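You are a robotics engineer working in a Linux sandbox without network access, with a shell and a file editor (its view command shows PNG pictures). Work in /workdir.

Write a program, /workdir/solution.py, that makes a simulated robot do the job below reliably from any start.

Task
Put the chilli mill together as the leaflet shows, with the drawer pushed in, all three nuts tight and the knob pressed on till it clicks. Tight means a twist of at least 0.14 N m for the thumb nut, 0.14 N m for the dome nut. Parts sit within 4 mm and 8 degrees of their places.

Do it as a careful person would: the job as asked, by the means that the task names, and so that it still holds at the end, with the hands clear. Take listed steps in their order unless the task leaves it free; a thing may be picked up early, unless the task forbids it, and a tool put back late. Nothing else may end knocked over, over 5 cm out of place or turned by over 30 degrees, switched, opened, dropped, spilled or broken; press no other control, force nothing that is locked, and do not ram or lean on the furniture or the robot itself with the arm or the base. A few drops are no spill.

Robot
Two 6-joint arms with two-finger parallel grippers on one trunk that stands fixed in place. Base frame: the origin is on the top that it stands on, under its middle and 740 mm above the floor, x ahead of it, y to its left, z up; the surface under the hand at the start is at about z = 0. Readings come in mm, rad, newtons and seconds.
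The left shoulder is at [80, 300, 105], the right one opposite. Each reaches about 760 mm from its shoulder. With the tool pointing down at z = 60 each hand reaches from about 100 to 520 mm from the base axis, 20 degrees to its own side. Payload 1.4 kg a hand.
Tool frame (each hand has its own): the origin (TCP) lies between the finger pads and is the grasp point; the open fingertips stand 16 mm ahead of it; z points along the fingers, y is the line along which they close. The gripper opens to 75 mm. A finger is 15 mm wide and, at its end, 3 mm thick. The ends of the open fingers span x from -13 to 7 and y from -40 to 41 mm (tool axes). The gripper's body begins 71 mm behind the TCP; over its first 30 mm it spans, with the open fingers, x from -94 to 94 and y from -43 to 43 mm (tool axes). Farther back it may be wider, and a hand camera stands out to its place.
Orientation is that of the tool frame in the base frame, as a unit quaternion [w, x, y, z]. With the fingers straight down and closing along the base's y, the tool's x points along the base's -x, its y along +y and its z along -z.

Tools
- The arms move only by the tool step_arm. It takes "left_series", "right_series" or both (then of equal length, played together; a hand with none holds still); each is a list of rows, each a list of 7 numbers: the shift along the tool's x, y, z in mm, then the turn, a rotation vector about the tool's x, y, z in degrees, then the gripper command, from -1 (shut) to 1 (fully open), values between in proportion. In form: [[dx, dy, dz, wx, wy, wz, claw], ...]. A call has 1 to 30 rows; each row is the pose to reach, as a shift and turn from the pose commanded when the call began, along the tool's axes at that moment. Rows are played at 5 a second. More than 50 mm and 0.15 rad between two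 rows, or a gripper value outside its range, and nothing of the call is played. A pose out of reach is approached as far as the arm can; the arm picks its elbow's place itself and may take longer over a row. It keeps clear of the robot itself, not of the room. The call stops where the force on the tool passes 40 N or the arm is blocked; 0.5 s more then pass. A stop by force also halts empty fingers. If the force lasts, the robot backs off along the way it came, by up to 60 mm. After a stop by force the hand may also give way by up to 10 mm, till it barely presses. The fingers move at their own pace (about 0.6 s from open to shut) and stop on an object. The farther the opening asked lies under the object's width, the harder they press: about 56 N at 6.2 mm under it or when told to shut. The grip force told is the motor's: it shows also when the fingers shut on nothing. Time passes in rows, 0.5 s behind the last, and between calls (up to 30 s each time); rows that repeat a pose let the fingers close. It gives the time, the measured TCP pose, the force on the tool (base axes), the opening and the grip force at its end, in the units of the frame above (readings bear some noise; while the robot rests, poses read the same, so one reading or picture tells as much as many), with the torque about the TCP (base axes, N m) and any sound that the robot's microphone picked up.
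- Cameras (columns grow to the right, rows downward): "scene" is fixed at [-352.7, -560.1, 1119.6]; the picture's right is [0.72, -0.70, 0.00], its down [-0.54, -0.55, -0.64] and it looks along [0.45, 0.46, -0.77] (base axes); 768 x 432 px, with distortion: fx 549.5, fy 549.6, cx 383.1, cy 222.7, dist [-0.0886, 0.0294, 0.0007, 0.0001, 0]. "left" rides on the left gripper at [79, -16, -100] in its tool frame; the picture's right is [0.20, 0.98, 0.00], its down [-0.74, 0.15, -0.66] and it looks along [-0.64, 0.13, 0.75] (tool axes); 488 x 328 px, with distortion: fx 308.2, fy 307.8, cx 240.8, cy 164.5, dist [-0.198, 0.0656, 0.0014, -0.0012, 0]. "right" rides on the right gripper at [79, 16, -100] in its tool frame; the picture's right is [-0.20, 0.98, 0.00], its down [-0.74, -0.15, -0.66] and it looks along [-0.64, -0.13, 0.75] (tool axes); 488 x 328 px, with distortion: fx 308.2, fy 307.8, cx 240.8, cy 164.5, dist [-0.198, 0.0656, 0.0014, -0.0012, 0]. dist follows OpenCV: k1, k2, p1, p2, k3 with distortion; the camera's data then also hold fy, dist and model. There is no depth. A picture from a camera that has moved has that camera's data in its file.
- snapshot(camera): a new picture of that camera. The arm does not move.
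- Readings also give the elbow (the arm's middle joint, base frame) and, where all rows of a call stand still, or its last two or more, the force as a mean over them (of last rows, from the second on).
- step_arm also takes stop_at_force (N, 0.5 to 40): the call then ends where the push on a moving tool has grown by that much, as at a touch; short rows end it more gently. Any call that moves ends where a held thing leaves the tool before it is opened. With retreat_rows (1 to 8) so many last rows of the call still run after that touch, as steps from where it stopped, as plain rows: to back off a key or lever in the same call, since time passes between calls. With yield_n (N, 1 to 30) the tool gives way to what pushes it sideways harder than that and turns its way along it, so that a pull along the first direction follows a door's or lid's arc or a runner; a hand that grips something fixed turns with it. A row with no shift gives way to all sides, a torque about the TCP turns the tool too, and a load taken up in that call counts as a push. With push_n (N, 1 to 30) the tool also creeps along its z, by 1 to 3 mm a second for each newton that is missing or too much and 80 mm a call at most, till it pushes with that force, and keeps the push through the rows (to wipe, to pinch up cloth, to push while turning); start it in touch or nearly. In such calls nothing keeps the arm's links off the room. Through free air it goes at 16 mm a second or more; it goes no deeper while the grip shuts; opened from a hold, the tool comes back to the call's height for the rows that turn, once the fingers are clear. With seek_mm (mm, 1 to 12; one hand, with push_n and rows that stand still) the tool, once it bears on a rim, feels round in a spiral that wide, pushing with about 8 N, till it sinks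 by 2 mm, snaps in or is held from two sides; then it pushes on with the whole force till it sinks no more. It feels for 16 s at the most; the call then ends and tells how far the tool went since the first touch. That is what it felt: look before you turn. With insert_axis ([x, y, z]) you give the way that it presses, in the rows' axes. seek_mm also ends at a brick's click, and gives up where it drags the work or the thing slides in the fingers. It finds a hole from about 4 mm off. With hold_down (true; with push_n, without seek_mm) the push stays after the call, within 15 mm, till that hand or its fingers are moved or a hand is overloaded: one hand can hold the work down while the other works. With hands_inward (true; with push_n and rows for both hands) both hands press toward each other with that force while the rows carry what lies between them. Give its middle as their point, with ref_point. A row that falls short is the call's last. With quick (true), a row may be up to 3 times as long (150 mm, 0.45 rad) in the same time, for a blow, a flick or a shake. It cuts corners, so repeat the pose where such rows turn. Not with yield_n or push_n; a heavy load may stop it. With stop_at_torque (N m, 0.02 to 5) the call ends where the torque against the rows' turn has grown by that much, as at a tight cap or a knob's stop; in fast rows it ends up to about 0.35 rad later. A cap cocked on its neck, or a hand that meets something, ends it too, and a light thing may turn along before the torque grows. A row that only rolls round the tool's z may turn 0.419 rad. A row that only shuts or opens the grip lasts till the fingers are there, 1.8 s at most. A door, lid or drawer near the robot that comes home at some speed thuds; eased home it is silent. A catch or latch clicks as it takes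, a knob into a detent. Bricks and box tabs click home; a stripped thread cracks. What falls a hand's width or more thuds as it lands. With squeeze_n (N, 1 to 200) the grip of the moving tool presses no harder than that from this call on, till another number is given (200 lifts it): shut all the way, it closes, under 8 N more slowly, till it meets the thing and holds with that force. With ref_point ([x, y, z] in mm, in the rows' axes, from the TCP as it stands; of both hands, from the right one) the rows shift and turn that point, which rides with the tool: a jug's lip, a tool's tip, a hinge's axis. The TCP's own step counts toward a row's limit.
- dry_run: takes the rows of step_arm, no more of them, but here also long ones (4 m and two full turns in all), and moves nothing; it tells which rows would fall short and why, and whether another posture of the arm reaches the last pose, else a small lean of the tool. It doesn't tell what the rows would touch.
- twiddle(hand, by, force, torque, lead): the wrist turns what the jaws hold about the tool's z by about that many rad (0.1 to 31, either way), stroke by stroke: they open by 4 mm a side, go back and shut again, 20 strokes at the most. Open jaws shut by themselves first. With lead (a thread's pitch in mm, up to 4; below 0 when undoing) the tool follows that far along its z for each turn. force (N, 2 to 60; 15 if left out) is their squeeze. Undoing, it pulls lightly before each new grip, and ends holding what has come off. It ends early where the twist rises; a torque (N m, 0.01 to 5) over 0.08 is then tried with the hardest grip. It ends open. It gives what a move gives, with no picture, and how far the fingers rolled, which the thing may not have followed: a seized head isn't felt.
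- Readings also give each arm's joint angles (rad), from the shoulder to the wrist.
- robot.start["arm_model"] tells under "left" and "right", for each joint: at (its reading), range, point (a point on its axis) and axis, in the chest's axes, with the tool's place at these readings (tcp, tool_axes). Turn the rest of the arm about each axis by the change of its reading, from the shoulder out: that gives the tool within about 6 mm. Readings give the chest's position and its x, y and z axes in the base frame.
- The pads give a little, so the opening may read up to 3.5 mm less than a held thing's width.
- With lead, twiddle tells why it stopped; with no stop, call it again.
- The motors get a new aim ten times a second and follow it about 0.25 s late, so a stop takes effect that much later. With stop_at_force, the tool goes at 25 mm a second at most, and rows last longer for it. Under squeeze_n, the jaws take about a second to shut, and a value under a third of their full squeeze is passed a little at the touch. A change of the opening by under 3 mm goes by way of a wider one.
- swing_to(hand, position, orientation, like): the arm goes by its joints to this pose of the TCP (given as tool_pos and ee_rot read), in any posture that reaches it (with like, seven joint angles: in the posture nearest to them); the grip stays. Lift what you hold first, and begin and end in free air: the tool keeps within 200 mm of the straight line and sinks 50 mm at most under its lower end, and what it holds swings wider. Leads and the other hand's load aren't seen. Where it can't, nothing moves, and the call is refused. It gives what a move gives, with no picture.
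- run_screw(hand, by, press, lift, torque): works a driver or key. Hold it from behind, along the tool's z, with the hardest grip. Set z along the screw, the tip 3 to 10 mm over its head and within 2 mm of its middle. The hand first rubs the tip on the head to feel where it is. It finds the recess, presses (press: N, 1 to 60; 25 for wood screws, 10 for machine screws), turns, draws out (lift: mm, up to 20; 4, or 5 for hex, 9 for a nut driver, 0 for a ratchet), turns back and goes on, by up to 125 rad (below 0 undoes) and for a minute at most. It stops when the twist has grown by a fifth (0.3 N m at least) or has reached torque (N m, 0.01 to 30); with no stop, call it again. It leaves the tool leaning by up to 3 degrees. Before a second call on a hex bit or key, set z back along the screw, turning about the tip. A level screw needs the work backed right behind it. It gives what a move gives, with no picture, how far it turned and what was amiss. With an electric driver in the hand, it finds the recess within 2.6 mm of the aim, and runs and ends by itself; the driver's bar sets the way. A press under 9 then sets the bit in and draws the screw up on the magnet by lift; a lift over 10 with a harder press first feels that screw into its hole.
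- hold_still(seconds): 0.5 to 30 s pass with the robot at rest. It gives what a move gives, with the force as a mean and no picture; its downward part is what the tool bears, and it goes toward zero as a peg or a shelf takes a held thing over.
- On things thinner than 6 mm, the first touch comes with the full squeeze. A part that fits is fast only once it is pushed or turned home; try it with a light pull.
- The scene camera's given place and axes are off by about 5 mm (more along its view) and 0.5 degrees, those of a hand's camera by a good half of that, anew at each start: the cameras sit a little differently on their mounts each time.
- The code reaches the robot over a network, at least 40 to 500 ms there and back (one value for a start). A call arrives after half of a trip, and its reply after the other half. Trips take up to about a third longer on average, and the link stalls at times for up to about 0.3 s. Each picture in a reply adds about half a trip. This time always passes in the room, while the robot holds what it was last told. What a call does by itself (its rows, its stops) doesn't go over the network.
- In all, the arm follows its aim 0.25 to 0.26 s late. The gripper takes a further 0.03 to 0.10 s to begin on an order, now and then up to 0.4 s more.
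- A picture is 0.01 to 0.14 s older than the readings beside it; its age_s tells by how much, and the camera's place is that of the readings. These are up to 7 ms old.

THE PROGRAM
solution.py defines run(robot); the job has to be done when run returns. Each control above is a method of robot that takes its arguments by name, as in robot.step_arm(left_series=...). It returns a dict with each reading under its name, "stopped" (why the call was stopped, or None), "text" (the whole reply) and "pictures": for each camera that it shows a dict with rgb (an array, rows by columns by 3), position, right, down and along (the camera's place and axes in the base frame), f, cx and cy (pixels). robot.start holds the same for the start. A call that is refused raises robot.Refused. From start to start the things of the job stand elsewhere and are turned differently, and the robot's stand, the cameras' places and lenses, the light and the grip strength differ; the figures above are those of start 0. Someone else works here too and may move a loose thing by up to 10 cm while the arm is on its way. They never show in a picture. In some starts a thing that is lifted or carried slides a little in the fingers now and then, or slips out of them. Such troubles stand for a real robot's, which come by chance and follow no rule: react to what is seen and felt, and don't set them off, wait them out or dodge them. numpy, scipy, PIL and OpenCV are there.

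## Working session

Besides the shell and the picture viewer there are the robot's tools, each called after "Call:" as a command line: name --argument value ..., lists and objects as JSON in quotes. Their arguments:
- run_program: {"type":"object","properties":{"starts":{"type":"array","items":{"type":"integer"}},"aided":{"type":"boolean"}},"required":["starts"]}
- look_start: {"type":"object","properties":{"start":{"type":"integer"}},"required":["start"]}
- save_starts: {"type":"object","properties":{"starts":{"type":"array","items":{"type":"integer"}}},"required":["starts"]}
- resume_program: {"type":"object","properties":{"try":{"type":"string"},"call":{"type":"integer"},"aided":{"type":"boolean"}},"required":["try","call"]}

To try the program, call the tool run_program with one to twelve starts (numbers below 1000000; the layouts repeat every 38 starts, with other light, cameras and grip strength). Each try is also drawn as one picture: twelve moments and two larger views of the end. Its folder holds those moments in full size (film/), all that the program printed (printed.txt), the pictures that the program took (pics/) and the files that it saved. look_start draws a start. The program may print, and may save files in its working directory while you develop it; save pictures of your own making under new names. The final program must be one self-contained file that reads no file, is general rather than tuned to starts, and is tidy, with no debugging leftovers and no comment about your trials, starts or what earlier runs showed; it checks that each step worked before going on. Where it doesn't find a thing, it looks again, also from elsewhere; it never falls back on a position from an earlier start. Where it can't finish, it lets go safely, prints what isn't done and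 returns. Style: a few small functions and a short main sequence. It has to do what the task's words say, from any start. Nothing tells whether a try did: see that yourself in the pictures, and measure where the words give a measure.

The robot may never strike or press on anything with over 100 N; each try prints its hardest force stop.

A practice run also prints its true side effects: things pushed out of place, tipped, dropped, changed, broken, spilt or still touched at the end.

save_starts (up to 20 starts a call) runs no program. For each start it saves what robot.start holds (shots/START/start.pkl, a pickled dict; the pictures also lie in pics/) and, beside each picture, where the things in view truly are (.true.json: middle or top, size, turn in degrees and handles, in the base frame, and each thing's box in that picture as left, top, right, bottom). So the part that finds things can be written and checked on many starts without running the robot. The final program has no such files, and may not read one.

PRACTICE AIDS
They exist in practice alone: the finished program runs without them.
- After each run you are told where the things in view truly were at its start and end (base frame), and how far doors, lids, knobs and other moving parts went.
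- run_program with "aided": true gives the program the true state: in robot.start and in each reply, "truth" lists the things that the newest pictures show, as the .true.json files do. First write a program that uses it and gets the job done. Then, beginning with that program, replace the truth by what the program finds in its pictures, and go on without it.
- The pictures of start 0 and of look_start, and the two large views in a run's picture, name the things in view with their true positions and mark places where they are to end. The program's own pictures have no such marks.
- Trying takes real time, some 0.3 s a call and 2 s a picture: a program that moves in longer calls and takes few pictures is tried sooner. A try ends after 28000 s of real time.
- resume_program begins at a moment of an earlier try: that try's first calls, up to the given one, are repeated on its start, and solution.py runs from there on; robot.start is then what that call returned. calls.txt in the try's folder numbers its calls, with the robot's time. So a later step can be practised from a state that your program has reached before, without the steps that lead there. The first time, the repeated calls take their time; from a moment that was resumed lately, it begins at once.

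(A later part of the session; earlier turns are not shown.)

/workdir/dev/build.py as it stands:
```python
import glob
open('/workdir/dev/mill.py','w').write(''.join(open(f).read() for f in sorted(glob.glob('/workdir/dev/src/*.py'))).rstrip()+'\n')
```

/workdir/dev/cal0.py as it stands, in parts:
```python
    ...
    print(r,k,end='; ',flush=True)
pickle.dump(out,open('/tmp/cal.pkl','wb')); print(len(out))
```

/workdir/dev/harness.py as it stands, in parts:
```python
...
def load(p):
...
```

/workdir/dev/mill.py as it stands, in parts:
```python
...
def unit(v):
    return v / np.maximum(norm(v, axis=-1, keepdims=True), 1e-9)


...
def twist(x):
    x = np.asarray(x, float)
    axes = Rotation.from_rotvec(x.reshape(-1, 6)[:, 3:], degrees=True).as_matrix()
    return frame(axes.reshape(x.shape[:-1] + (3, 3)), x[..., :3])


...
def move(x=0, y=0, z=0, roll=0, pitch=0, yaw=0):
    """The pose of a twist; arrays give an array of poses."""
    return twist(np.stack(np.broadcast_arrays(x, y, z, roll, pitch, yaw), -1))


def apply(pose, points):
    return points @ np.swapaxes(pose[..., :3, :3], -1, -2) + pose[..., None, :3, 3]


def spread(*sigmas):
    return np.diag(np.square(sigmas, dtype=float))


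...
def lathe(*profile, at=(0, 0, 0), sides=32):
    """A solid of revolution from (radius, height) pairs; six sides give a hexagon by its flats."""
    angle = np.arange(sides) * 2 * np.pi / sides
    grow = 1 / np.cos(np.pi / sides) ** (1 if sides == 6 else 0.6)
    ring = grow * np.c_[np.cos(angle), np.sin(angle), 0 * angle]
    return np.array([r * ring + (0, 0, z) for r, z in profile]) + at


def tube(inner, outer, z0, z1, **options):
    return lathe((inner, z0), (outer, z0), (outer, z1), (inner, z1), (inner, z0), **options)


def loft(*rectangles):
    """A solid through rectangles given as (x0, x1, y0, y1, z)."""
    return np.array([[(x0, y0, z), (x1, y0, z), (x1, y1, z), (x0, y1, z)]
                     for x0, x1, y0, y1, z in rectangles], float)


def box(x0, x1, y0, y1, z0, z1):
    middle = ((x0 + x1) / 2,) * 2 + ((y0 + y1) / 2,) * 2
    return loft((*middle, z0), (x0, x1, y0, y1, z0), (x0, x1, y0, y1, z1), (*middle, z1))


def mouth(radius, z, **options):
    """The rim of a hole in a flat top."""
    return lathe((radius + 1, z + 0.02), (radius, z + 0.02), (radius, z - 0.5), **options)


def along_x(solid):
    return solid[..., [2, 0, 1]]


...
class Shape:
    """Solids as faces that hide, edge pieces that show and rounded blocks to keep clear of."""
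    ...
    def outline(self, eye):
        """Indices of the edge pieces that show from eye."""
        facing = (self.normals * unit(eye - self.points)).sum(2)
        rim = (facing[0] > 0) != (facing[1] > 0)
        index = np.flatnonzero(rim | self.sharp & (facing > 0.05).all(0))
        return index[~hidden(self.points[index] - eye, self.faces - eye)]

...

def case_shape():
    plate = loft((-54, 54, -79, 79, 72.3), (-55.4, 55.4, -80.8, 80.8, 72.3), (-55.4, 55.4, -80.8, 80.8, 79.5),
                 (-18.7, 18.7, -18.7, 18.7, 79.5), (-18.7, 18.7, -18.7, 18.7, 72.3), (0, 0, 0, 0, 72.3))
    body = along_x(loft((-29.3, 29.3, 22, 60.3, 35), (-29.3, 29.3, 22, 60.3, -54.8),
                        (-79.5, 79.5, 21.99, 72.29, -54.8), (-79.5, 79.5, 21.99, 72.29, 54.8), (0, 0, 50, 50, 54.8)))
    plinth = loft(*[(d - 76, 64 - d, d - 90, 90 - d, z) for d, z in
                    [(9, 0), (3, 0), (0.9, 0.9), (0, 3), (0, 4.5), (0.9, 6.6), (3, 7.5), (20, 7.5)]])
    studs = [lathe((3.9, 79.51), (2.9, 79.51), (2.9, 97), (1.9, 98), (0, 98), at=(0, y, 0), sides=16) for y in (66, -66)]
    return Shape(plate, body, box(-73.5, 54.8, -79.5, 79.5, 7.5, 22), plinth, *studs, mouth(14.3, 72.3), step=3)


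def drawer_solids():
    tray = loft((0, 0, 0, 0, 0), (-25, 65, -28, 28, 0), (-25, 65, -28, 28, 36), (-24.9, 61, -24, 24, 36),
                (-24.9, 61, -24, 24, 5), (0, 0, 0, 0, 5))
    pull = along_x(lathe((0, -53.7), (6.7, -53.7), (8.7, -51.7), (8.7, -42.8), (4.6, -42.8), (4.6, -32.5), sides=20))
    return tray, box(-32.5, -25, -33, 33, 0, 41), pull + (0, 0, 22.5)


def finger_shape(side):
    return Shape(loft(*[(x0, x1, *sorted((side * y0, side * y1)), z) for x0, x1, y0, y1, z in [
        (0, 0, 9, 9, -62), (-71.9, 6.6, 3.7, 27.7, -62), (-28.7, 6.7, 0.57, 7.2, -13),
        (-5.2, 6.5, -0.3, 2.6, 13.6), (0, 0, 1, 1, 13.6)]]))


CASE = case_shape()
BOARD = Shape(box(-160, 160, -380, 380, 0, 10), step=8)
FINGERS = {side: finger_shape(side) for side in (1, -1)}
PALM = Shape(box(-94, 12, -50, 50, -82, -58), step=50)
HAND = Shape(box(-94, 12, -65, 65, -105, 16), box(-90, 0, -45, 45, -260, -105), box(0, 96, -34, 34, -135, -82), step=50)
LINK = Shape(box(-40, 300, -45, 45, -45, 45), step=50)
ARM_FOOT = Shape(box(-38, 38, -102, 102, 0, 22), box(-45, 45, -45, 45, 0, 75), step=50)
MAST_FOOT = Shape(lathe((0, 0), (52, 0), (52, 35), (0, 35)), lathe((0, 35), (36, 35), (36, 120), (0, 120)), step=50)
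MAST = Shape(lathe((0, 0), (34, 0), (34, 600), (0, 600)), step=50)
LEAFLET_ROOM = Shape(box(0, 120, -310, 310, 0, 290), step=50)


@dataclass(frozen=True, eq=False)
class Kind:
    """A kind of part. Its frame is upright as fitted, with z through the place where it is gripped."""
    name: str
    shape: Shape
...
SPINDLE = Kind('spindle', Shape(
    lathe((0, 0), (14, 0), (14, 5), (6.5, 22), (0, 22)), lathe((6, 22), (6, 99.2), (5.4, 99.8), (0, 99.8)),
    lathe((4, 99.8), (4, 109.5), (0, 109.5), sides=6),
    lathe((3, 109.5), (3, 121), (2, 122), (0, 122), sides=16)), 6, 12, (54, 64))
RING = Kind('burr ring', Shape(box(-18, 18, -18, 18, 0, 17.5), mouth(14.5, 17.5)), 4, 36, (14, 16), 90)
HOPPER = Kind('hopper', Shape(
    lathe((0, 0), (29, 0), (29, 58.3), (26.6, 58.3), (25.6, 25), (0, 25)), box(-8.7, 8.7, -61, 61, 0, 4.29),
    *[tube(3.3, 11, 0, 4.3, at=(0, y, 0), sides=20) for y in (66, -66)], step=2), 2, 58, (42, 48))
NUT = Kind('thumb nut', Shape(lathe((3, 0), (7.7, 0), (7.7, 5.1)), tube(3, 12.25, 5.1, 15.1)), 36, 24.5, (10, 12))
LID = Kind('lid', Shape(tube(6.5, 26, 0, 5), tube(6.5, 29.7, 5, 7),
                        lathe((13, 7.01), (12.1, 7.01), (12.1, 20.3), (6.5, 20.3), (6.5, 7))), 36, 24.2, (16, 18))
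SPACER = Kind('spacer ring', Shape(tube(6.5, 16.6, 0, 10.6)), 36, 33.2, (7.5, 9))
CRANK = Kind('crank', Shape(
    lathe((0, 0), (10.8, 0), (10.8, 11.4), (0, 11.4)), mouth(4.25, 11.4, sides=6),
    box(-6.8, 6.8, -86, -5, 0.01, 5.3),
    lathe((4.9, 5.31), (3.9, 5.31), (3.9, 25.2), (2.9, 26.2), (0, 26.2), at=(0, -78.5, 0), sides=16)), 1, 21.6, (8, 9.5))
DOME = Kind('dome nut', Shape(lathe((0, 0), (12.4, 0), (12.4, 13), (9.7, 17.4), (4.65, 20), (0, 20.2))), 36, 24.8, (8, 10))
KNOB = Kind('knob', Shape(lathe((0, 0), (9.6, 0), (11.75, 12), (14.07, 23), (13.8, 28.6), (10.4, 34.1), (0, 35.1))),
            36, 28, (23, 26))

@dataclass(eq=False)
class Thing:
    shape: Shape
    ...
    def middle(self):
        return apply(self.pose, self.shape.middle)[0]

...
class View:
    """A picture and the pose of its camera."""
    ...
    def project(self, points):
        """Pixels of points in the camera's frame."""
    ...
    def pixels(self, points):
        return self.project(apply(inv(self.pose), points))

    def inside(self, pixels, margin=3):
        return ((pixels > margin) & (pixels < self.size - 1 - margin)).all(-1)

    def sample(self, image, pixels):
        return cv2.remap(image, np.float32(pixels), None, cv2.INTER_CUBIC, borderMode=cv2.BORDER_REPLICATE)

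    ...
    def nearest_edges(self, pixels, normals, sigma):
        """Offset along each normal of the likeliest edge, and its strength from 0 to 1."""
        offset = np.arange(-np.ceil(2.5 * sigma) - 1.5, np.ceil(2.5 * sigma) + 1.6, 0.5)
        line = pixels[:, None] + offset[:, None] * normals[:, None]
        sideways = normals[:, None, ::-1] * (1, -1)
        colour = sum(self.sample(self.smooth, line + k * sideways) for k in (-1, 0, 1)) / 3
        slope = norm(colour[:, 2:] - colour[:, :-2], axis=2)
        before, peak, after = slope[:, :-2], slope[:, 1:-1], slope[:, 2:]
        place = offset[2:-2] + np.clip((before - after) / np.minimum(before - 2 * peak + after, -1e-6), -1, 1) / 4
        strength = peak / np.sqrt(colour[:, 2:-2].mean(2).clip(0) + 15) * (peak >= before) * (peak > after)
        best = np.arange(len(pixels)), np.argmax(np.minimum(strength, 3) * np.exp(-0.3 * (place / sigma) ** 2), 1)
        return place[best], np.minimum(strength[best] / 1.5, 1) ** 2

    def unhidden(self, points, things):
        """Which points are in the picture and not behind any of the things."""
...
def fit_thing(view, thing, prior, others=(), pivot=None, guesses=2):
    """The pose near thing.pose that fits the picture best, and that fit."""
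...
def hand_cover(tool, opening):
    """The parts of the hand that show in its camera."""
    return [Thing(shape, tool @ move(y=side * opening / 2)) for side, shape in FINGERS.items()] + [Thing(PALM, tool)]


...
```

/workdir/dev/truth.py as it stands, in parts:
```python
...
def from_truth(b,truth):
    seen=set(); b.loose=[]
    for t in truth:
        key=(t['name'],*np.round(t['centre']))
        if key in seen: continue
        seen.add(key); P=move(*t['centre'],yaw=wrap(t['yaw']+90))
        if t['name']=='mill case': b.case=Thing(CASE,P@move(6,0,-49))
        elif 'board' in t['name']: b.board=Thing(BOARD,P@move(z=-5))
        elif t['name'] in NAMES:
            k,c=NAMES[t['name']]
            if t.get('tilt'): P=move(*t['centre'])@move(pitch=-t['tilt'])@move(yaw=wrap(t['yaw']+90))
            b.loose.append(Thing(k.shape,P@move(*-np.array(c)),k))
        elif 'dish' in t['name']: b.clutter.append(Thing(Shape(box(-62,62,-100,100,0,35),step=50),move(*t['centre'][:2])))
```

```bash
cd /workdir/dev; python - <<'E'
s=open('src/20_shapes.py').read()
s=s.replace("(-79.5, 79.5, 21.99, 72.29, -54.8), (-79.5, 79.5, 21.99, 72.29, 54.8)","(-79.4, 79.4, 21.99, 72.29, -54.8), (-79.4, 79.4, 21.99, 72.29, 54.8)").replace("box(-73.5, 54.8, -79.5, 79.5, 7.5, 22)","box(-73.5, 54.8, -79.4, 79.4, 7.5, 22)")
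s=s.replace("BOARD = Shape(box(-160, 160, -380, 380, 0, 10), step=8)","BOARD = Shape(loft((-160, 160, -380, 380, 1.1), (-160, 160, -380, 380, 9.2), (0, 0, 0, 0, 9.2)), step=8)")
s=s.replace("lathe((0, 0), (14, 0), (14, 5), (6.5, 22), (0, 22)), lathe((6, 22), (6, 99.2), (5.4, 99.8), (0, 99.8))","lathe((0, 0), (14, 0), (14, 5), (6.5, 22), (0, 22)), lathe((6, 22), (6, 99.2), (5.4, 99.8), (0, 99.8))")
s=s.replace("box(-6.8, 6.8, -86, -5, 0.01, 5.3)","box(-6.8, 6.8, -86, -5, 0.2, 5.3)")
s=s.replace("lathe((4.9, 5.31), (3.9, 5.31), (3.9, 25.2), (2.9, 26.2), (0, 26.2)","lathe((4.9, 5.31), (3.9, 5.31), (3.9, 25.2), (2.9, 26.2), (0, 26.2)")
s=s.replace("(-24.9, 61, -24, 24, 36),\n                (-24.9, 61, -24, 24, 5)","(-24.99, 61, -24, 24, 36),\n                (-24.99, 61, -24, 24, 5)")
open('src/20_shapes.py','w').write(s)
E
python build.py
cat > cal.py <<'E'
import sys,ast,pickle,time; sys.path.insert(0,'/workdir/dev')
import mill; from mill import *
import scipy.sparse as sp, scipy.sparse.linalg as spl
np.set_printoptions(precision=2,suppress=True,linewidth=170)
src=open('/workdir/dev/src/20_shapes.py').read(); tree=ast.parse(src)
def node(name): return [n for n in tree.body if getattr(n,'name',None)==name or isinstance(n,ast.Assign) and n.targets[0].id==name][0]
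FREE=eval(open('/workdir/dev/free.txt').read())
DEF={'CASE':('case_shape','case_shape()'),'BOARD':('BOARD','BOARD'),'drawer':('drawer_solids','Shape(*drawer_solids(),step=2.5)')}
for k in (SPINDLE,RING,HOPPER,NUT,LID,SPACER,CRANK,DOME,KNOB):
    n=[a for a,b in vars(mill).items() if b is k][0]; DEF[k.name]=(n,n+'.shape')
def build(name,delta):
    import copy
    class T(ast.NodeTransformer):
        def visit_keyword(s,n): return n if n.arg in('sides','step') else s.generic_visit(n)
        def visit_Constant(s,n):
            if isinstance(n.value,(int,float)):
                for v,d in zip(FREE[name],delta):
                    if abs(n.value-v)<.035: return ast.Constant(float(n.value+d))
            return n
    m=ast.fix_missing_locations(ast.Module([T().visit(copy.deepcopy(node(DEF[name][0])))],[])); g=dict(vars(mill)); exec(compile(m,'x','exec'),g); return eval(DEF[name][1],g)
names=list(DEF); off={}; P=0
for n in names: off[n]=P; P+=len(FREE[n])
x=np.zeros(P+1); D=pickle.load(open('/tmp/cal.pkl','rb'))
G=float(sys.argv[1]) if len(sys.argv)>1 else 1
keys={}
for d in D:
    for n,p,m in d['things']: keys.setdefault((d['r'],n,*p[:3,3].round(1)),(len(keys),n,m))
tw=np.zeros((len(keys),6)); cam=np.zeros((len(D),6))
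def view(d):
    v=View(dict(rgb=d['rgb'],f=d['focus'][0],fy=d['focus'][1],cx=d['centre'][0],cy=d['centre'][1],dist=d['dist'],right=d['pose'][:3,0],down=d['pose'][:3,1],along=d['pose'][:3,2],position=d['pose'][:3,3]))
    if G!=1: v.smooth=cv2.GaussianBlur(255*(v.rgb/255)**G,(0,0),.6)
    v.cover=hand_cover(d['tool'],d['opening'])+[Thing(getattr(mill,a),p) for a,p in d['body']]; return v
for it,sig in enumerate((1.5,1,.7,.6,.6)):
    S={n:build(n,x[off[n]:]) for n in names}; J={}
    for n in names:
        js=[]
        for k in range(len(FREE[n])):
            e=x[off[n]:].copy(); e[k]+=1e-4; q=build(n,e).points
            js.append((q-S[n].points)/1e-4 if q.shape==S[n].points.shape else 0*S[n].points)
            if q.shape!=S[n].points.shape: print('count flip',n,FREE[n][k])
        J[n]=np.array(js)
    N=P+1+6*len(keys)+6*len(D); A=sp.lil_matrix((N,N)); g=np.zeros(N); stat={n:[] for n in names}; blocks=[]
    for i,d in enumerate(D):
        v=view(d); v.pose=d['pose']@twist(cam[i]); C=inv(v.pose)
        T=[(n,keys[(d['r'],n,*p[:3,3].round(1))][0],p) for n,p,m in d['things']]
        TH=[Thing(S[n],p@twist(tw[k])) for n,k,p in T]; rest=[Thing(S[n],p) for n,p in d['rest']]
        for (n,k,_),t in zip(T,TH):
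            if not v.inside(v.pixels(t.middle),-400).all() and n!='BOARD': continue
            idx=t.shape.outline((inv(t.pose)@v.pose)[:3,3]); pts=apply(t.pose,t.shape.points[idx])
            idx=idx[v.unhidden(pts,[o for o in TH+rest+v.cover if o is not t])]
            if len(idx)<8: continue
            M=C@t.pose; lp=t.shape.points[idx]; pc=apply(M,lp); px=v.project(pc)
            keep=pc[:,2]<450
            if keep.sum()<8: continue
            idx,lp,pc,px=idx[keep],lp[keep],pc[keep],px[keep]
            ah=v.project(apply(M,lp+.1*t.shape.pieces[idx])); ln=10*norm(ah-px,axis=1); nr=unit(ah-px)[:,::-1]*(1,-1)
            grad=np.stack([((v.project(pc+.01*e)-px)/.01*nr).sum(1) for e in np.eye(3)],1); gl=grad@M[:3,:3]
            o,s=v.nearest_edges(px,nr,sig)
            c=[v.sample(v.rgb,(px+(o+e)[:,None]*nr)[None])[0].mean(1) for e in (-2,2)]; con=(c[1]-c[0])/(c[1]+c[0]+1)
            o=o-x[P]*con
            w=s*np.minimum(ln,8)/8/(sig**2*.5+o**2)*(1 if n not in('CASE','BOARD') else .3)
            B=np.c_[np.einsum('pnk,nk->np',J[n][:,idx],gl),con,gl,np.radians(np.cross(lp,gl)),-grad,-np.radians(np.cross(pc,grad))]
            cols=np.r_[off[n]+np.arange(len(FREE[n])),P,P+1+6*k+np.arange(6),P+1+6*len(keys)+6*i+np.arange(6)]
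            blocks.append((np.repeat(cols,len(cols)),np.tile(cols,len(cols)),(B.T*w@B).ravel())); g[cols]+=B.T@(w*o); stat[n].append(np.c_[o,s*ln])
    r,c,vv=map(np.concatenate,zip(*blocks)); A=sp.csc_matrix((vv,(r,c)),shape=(N,N))
    ps=np.r_[[.7]*P,1.,np.concatenate([{'CASE':(.5,.3,.05,.02,.02,.2),'BOARD':(.3,.3,.03,.01,.01,.1),'crank':(.4,1,.05,.3,.3,.4),'drawer':(1,.4,.05,.2,.2,.4)}.get(n,(.3,.3,.05,.1,.1,.4)) if m==1 else (.3,.3,.5,.2,.2,.4) for _,n,m in keys.values()]),np.tile((4,4,4,1,1,1),len(D))]
    cur=np.r_[x,tw.ravel(),cam.ravel()]; A=A+sp.diags(1/ps**2); lu=spl.splu(A.tocsc()); cur=cur+lu.solve(g-cur/ps**2)
    x,tw,cam=cur[:P+1],cur[P+1:P+1+6*len(keys)].reshape(-1,6),cur[P+1+6*len(keys):].reshape(-1,6)
    print('it',it,'bias %.2f'%x[P],flush=True)
for n in names:
    st=np.concatenate(stat[n]); sd=[lu.solve(np.eye(1,N,off[n]+k)[0])[off[n]+k]**.5 for k in range(len(FREE[n]))]
    print(n,'views',len(stat[n]),'in.5px %.2f'%np.average(abs(st[:,0])<.5,weights=st[:,1]),'mean tw',np.mean([tw[k] for k,m,_ in keys.values() if m==n],0)[:2],'|',' '.join('%g>%.2f%s'%(v,v+x[off[n]+k],'?' if sd[k]>.15 else '') for k,v in enumerate(FREE[n])))
pickle.dump((x,cam,tw,keys),open('/tmp/calres%g.pkl'%G,'wb'))
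E
cat > free.txt <<'E'
{'CASE':[55.4,80.8,72.3,79.5,18.7,29.3,22,60.3,54.8,79.4,76,64,90,7.5,2.9,97,98,66,73.5,14.3],'BOARD':[160,380,1.1,9.2],
'drawer':[25,65,28,36,61,24,5,53.7,6.7,8.7,51.7,42.8,4.6,32.5,33,41,22.5],'spindle':[14,5,6.5,22,6,99.2,5.4,99.8,4,109.5,3,121,122],'burr ring':[18,17.5,14.5],
'hopper':[29,58.3,26.6,8.7,4.3,3.3,11,66],'thumb nut':[3,7.7,5.1,12.25,15.1],'lid':[6.5,26,5,29.7,7,12.1,20.3],'spacer ring':[6.5,16.6,10.6],
'crank':[10.8,11.4,4.25,6.8,86,.2,5.3,3.9,25.2,26.2,78.5],'dome nut':[12.4,13,9.7,17.4,4.65,20,20.2],'knob':[9.6,11.75,12,14.07,23,13.8,28.6,10.4,34.1,35.1]}
E
export OPENBLAS_NUM_THREADS=1; (time python cal.py 1 > /tmp/c1.txt 2>&1 &) ; python cal.py 1.6 > /tmp/c2.txt 2>&1; sleep 5; cat /tmp/c1.txt /tmp/c2.txt
```

```text
it 0 bias -0.10
it 1 bias -0.18
it 2 bias -0.22
it 3 bias -0.25
it 4 bias -0.26
CASE views 386 in.5px 0.68 mean tw [-0.5  0. ] | 55.4>55.35 80.8>80.87 72.3>72.12 79.5>79.75 18.7>18.87 29.3>29.44 22>21.27 60.3>60.51 54.8>54.81 79.4>79.54 76>75.94 64>65.13 90>90.87 7.5>7.23 2.9>2.67 97>96.65 98>97.92 66>66.00 73.5>73.25 14.3>14.86
BOARD views 467 in.5px 0.94 mean tw [-0.13 -0.02] | 160>159.46 380>379.68 1.1>1.10? 9.2>8.47
drawer views 79 in.5px 0.78 mean tw [ 0.   -0.06] | 25>25.16? 65>64.96? 28>27.87 36>35.29 61>61.48? 24>24.30 5>3.87 53.7>53.92? 6.7>7.03 8.7>8.90 51.7>51.82? 42.8>42.84? 4.6>4.85 32.5>32.37? 33>32.62 41>41.29 22.5>22.80
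spindle views 156 in.5px 0.78 mean tw [0.17 0.04] | 14>13.67 5>6.57 6.5>6.28 22>22.37 6>5.92 99.2>99.11 5.4>5.33? 99.8>99.61? 4>3.92 109.5>109.34 3>2.91 121>120.25 122>121.82
burr ring views 141 in.5px 0.69 mean tw [ 0.   -0.01] | 18>17.80 17.5>17.23 14.5>14.60
hopper views 229 in.5px 0.74 mean tw [-0.01  0.01] | 29>29.31 58.3>57.98 26.6>26.88 8.7>8.76 4.3>4.58 3.3>3.46 11>11.00 66>65.92
thumb nut views 268 in.5px 0.85 mean tw [-0.04  0.03] | 3>3.19 7.7>8.22 5.1>5.02 12.25>12.29 15.1>14.88
lid views 171 in.5px 0.69 mean tw [-0.02 -0.02] | 6.5>6.53 26>25.32 5>5.66 29.7>29.69 7>8.29 12.1>11.84 20.3>20.81
spacer ring views 126 in.5px 0.83 mean tw [-0.05 -0.02] | 6.5>7.23 16.6>16.76 10.6>10.89
crank views 107 in.5px 0.71 mean tw [-0.02  1.18] | 10.8>10.77 11.4>11.68 4.25>4.21 6.8>6.75 86>85.69 0.2>0.35 5.3>5.39 3.9>3.87 25.2>25.07 26.2>25.83 78.5>78.06
dome nut views 121 in.5px 0.90 mean tw [ 0.03 -0.03] | 12.4>12.37 13>13.23 9.7>9.91? 17.4>17.03? 4.65>4.95? 20>20.00? 20.2>20.20?
knob views 119 in.5px 0.85 mean tw [0.02 0.03] | 9.6>9.79 11.75>11.41 12>11.19? 14.07>14.03 23>21.44? 13.8>13.93 28.6>28.67 10.4>10.47 34.1>34.08 35.1>35.10?
it 0 bias 0.07
it 1 bias 0.03
it 2 bias -0.01
it 3 bias -0.04
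it 4 bias -0.05
CASE views 386 in.5px 0.71 mean tw [-0.51 -0.  ] | 55.4>55.36 80.8>80.87 72.3>72.15 79.5>79.80 18.7>18.91 29.3>29.47 22>21.30 60.3>60.58 54.8>54.85 79.4>79.55 76>76.12 64>65.22 90>91.01 7.5>7.03 2.9>2.63 97>96.70 98>97.96 66>65.99 73.5>73.23 14.3>14.83
BOARD views 467 in.5px 0.94 mean tw [-0.13  0.01] | 160>159.35 380>379.54 1.1>1.10? 9.2>8.64
drawer views 79 in.5px 0.79 mean tw [-0.02 -0.04] | 25>25.21? 65>64.97? 28>27.86 36>35.36 61>61.52? 24>24.30 5>3.77 53.7>53.96? 6.7>7.04 8.7>8.93 51.7>51.89? 42.8>42.92? 4.6>4.78 32.5>32.40? 33>32.65 41>41.36 22.5>22.88
spindle views 157 in.5px 0.78 mean tw [0.17 0.04] | 14>13.67 5>6.82 6.5>6.22 22>22.36 6>5.92 99.2>99.16 5.4>5.31? 99.8>99.58? 4>3.93 109.5>109.40 3>2.92 121>120.35 122>121.90
burr ring views 141 in.5px 0.69 mean tw [0.   0.02] | 18>17.80 17.5>17.26 14.5>14.66
hopper views 229 in.5px 0.75 mean tw [-0.01 -0.  ] | 29>29.32 58.3>58.06 26.6>26.83 8.7>8.78 4.3>4.69 3.3>3.44 11>11.02 66>65.92
thumb nut views 269 in.5px 0.84 mean tw [-0.04  0.03] | 3>3.18 7.7>8.21 5.1>5.15 12.25>12.35 15.1>14.96
lid views 171 in.5px 0.66 mean tw [-0.05 -0.02] | 6.5>6.53 26>26.89 5>5.47 29.7>29.70 7>8.39 12.1>11.85 20.3>20.91
spacer ring views 127 in.5px 0.84 mean tw [-0.04 -0.02] | 6.5>7.28 16.6>16.81 10.6>10.98
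crank views 107 in.5px 0.71 mean tw [-0.03  1.2 ] | 10.8>10.77 11.4>11.71 4.25>4.23 6.8>6.75 86>85.72 0.2>0.39 5.3>5.42 3.9>3.88 25.2>25.08 26.2>25.88 78.5>78.08
dome nut views 121 in.5px 0.91 mean tw [ 0.02 -0.03] | 12.4>12.36 13>13.26 9.7>9.92? 17.4>17.05? 4.65>4.95? 20>20.02? 20.2>20.20?
knob views 119 in.5px 0.85 mean tw [0.02 0.04] | 9.6>9.84 11.75>11.49 12>11.36? 14.07>14.08 23>21.50? 13.8>13.94 28.6>28.73 10.4>10.48 34.1>34.10 35.1>35.10?
real	2m7.684s
user	2m5.771s
sys	0m0.933s
```

```bash
cd /workdir/dev; python - <<'E'
s=open('src/20_shapes.py').read()
a=s.index('def case_shape'); b=s.index('@dataclass(eq=False)\nclass Thing')
s=s[:a]+'''def case_shape():
    plate = loft((-54, 54, -79, 79, 72.15), (-55.4, 55.4, -80.9, 80.9, 72.15), (-55.4, 55.4, -80.9, 80.9, 79.8),
                 (-18.9, 18.9, -18.9, 18.9, 79.8), (-18.9, 18.9, -18.9, 18.9, 72.15), (0, 0, 0, 0, 72.15))
    body = along_x(loft((-29.5, 29.5, 21.3, 60.6, 35), (-29.5, 29.5, 21.3, 60.6, -54.8),
                        (-79.5, 79.5, 21.29, 72.14, -54.8), (-79.5, 79.5, 21.29, 72.14, 54.8), (0, 0, 50, 50, 54.8)))
    plinth = loft(*[(d - 76.1, 65.2 - d, d - 91, 91 - d, z) for d, z in
                    [(9, 0), (3, 0), (0.9, 0.9), (0, 3), (0, 4.5), (0.9, 6.3), (3, 7), (20, 7)]])
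    studs = [lathe((3.9, 79.81), (2.7, 79.81), (2.7, 96.7), (1.9, 98), (0, 98), at=(0, y, 0), sides=16) for y in (66, -66)]
    return Shape(plate, body, box(-73.2, 54.8, -79.5, 79.5, 7, 21.3), plinth, *studs, mouth(14.8, 72.15), step=3)


def drawer_solids():
    tray = loft((0, 0, 0, 0, 0), (-25.2, 65, -27.9, 27.9, 0), (-25.2, 65, -27.9, 27.9, 35.4),
                (-25.19, 61.5, -24.3, 24.3, 35.4), (-25.19, 61.5, -24.3, 24.3, 3.8), (0, 0, 0, 0, 3.8))
    pull = along_x(lathe((0, -54), (7, -54), (8.9, -51.9), (8.9, -42.9), (4.8, -42.9), (4.8, -32.4), sides=20))
    return tray, box(-32.4, -25.2, -32.7, 32.7, 0, 41.4), pull + (0, 0, 22.9)


def finger_shape(side):
    return Shape(loft(*[(x0, x1, *sorted((side * y0, side * y1)), z) for x0, x1, y0, y1, z in [
        (0, 0, 9, 9, -62), (-71.9, 6.6, 3.7, 27.7, -62), (-28.7, 6.7, 0.57, 7.2, -13),
        (-5.2, 6.5, -0.3, 2.6, 13.6), (0, 0, 1, 1, 13.6)]]))


CASE = case_shape()
BOARD = Shape(loft(*[(-159.4, 159.4, -379.5, 379.5, z) for z in (1, 8.6)], (0, 0, 0, 0, 8.6)), step=8)
BOARD_TOP = 10
FINGERS = {side: finger_shape(side) for side in (1, -1)}
PALM = Shape(box(-94, 12, -50, 50, -82, -58), step=50)
HAND = Shape(box(-94, 12, -65, 65, -105, -58), box(-72, 7, -50, 50, -58, -13), box(-29, 7, -42, 42, -13, 14),
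             box(-90, 0, -45, 45, -260, -105), box(0, 96, -34, 34, -135, -82), step=50)
LINK = Shape(box(-40, 300, -45, 45, -45, 45), step=50)
ARM_FOOT = Shape(box(-38, 38, -102, 102, 0, 22), box(-45, 45, -45, 45, 0, 75), lathe((0, 0), (50, 0), (50, 140), (0, 140)), step=50)
MAST_FOOT = Shape(lathe((0, 0), (52, 0), (52, 35), (0, 35)), lathe((0, 35), (36, 35), (36, 120), (0, 120)), step=50)
MAST = Shape(lathe((0, 0), (34, 0), (34, 600), (0, 600)), step=50)
LEAFLET_ROOM = Shape(box(0, 120, -310, 310, 0, 290), step=50)


@dataclass(frozen=True, eq=False)
class Kind:
    """A kind of part. Its frame is upright as fitted, with z through the place where it is gripped."""
    name: str
    shape: Shape
    symmetry: int           # yaws that look alike
    width: float            # between the fingers
    heights: tuple          # of the finger pads
    grip_step: int = 10     # degrees between the directions it can be gripped from


DRAWER = Kind('drawer', Shape(*drawer_solids(), step=2.5), 1, 56, (22, 28), 180)
PULL = Kind('drawer pull', Shape(*(s + (57, 0, 0) for s in drawer_solids())), 1, 0, (21,))
SPINDLE = Kind('spindle', Shape(
    lathe((0, 0), (13.7, 0), (13.7, 6.8), (6.2, 22.4), (0, 22.4)), lathe((5.9, 22.4), (5.9, 99.1), (5.3, 99.6), (0, 99.6)),
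    lathe((3.9, 99.6), (3.9, 109.4), (0, 109.4), sides=6),
    lathe((2.9, 109.4), (2.9, 120.4), (2, 121.9), (0, 121.9), sides=16)), 6, 12, (54, 64))
RING = Kind('burr ring', Shape(box(-17.8, 17.8, -17.8, 17.8, 0, 17.3), mouth(14.7, 17.3)), 4, 36, (14, 16), 90)
HOPPER = Kind('hopper', Shape(
    lathe((0, 0), (29.3, 0), (29.3, 58.1), (26.8, 58.1), (25.6, 25), (0, 25)), box(-8.8, 8.8, -61, 61, 0, 4.69),
    *[tube(3.4, 11, 0, 4.7, at=(0, y, 0), sides=20) for y in (66, -66)], step=2), 2, 58.5, (42, 48))
NUT = Kind('thumb nut', Shape(lathe((3.2, 0), (8.2, 0), (8.2, 5.1)), tube(3.2, 12.35, 5.1, 15)), 36, 24.7, (10, 12))
LID = Kind('lid', Shape(tube(6.5, 25.5, 0, 5.5), tube(6.5, 29.7, 5.5, 8.4),
                        lathe((13, 8.41), (11.85, 8.41), (11.85, 20.9), (6.5, 20.9), (6.5, 8.4))), 36, 23.7, (17, 19))
SPACER = Kind('spacer ring', Shape(tube(7.3, 16.8, 0, 11)), 36, 33.6, (7.5, 9))
CRANK = Kind('crank', Shape(
    lathe((0, 0), (10.8, 0), (10.8, 11.7), (0, 11.7)), mouth(4.25, 11.7, sides=6), box(-6.75, 6.75, -85.7, -5, 0.3, 5.4),
    lathe((4.9, 5.41), (3.9, 5.41), (3.9, 25.1), (2.9, 25.9), (0, 25.9), at=(0, -78.1, 0), sides=16)), 1, 21.6, (8, 9.5))
DOME = Kind('dome nut', Shape(lathe((0, 0), (12.4, 0), (12.4, 13.3), (9.9, 17.1), (4.95, 20), (0, 20.2))), 36, 24.8, (8, 10))
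KNOB = Kind('knob', Shape(lathe((0, 0), (9.8, 0), (11.5, 11.4), (14.1, 21.5), (13.9, 28.7), (10.5, 34.1), (0, 35.1))),
            36, 28, (23, 26))


'''+s[b:]
open('src/20_shapes.py','w').write(s)
s=open('src/30_vision.py').read()
s=s.replace('''        slope = norm(colour[:, 2:] - colour[:, :-2], axis=2)
''','''        grey = colour[:, 1:-1].mean(2).clip(0) + 5
        slope = norm(colour[:, 2:] - colour[:, :-2], axis=2) * grey ** 0.6      # undoes the camera's gamma
''').replace("peak / np.sqrt(colour[:, 2:-2].mean(2).clip(0) + 15) *","peak / (grey[:, 1:-1] + 5) ** 1.1 *")
open('src/30_vision.py','w').write(s)
s=open('truth.py').read().replace('-36.5','-37.5').replace("move(6,0,-49)","move(5.5,0,-49)"); open('truth.py','w').write(s)
E
python build.py
cat > /tmp/t.py <<'E'
import sys,pickle; sys.path.insert(0,'/workdir/dev')
import mill; from mill import *
np.set_printoptions(precision=2,suppress=True,linewidth=170)
D=pickle.load(open('/tmp/cal.pkl','rb')); x,cam,tw,keys=pickle.load(open('/tmp/calres1.6.pkl','rb'))
K={k.name:k for k in vars(mill).values() if isinstance(k,Kind)}; R={}; rng=np.random.default_rng(0)
for i,d in enumerate(D):
    v=View(dict(rgb=d['rgb'],f=d['focus'][0],fy=d['focus'][1],cx=d['centre'][0],cy=d['centre'][1],dist=d['dist'],right=d['pose'][:3,0],down=d['pose'][:3,1],along=d['pose'][:3,2],position=d['pose'][:3,3]))
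    v.pose=d['pose']@twist(cam[i]); v.cover=hand_cover(d['tool'],d['opening'])+[Thing(getattr(mill,a),p) for a,p in d['body']]
    T=[Thing(K[n].shape if n in K else getattr(mill,n),p@twist(tw[keys[(d['r'],n,*p[:3,3].round(1))][0]]),K.get(n)) for n,p,m in d['things']]; rest=[Thing(K[n].shape,p) for n,p in d['rest']]
    for t in T[2:]:
        ray=t.middle-v.pose[:3,3]
        if norm(ray)<240 and v.unhidden(t.middle[None],[o for o in T+v.cover if o is not t])[0]:
            q=Thing(t.shape,move(*rng.normal(0,1.5,3))@t.pose,t.kind); p,f=fit_thing(v,q,spread(6,6,6,1,1,3),[o for o in T+rest if o is not t])
            e=apply(p,t.shape.middle)[0]-t.middle; R.setdefault(t.kind.name,[]).append((e@unit(ray),norm(np.cross(e,unit(ray))),f.support))
for k,r in R.items():
    r=np.array(r); print(k,len(r),'ray q',np.percentile(r[:,0],(10,50,90)),'lat',np.percentile(r[:,1],(50,90)),'support',np.percentile(r[:,2],(5,25,50)))
E
OPENBLAS_NUM_THREADS=1 python /tmp/t.py; python - <<'E'
import json,glob
ys={}
for s in range(38):
    for f in glob.glob(f'/workdir/shots/{s}/pics/*scene*.true.json'):
        for t in json.load(open(f))['things']:
            if t['name']=='mill case': ys.setdefault(tuple(t['centre'][:2]),[]).append(s)
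print(ys)
E
```

```text
burr ring 20 ray q [-0.91 -0.09  1.49] lat [0.17 1.77] support [0.15 0.47 0.56]
spacer ring 17 ray q [-0.8  -0.11  1.  ] lat [0.04 0.24] support [0.63 0.68 0.71]
spindle 32 ray q [-1.41 -0.33  0.45] lat [0.17 0.6 ] support [0.49 0.56 0.62]
lid 16 ray q [-0.05  1.29  3.75] lat [0.17 0.58] support [0.17 0.62 0.66]
thumb nut 28 ray q [-0.37  0.58  1.03] lat [0.06 0.69] support [0.   0.63 0.7 ]
drawer 17 ray q [-0.83  0.1   0.18] lat [0.05 0.73] support [0.6  0.63 0.64]
hopper 23 ray q [-0.44 -0.1   0.16] lat [0.05 0.33] support [0.6  0.64 0.67]
knob 11 ray q [-1.04 -0.36  0.82] lat [0.11 0.16] support [0.58 0.62 0.65]
crank 12 ray q [-0.56  0.08  8.14] lat [0.2  3.35] support [0.55 0.59 0.65]
dome nut 11 ray q [-2.47  0.03  0.56] lat [0.08 0.48] support [0.49 0.63 0.72]
{(310.0, 10.0): [0, 2, 3, 7, 8, 9, 11, 15, 19, 22, 25, 29, 31, 32], (260.0, 10.0): [1], (310.0, 110.0): [4, 10, 13, 14, 21, 23, 34, 35], (310.0, -40.0): [5, 30], (310.0, 60.0): [6, 20, 24], (310.0, -90.0): [12, 16, 17, 18, 26, 33, 36], (310.0, 410.0): [27], (310.0, 510.0): [28], (310.0, 210.0): [37]}
```

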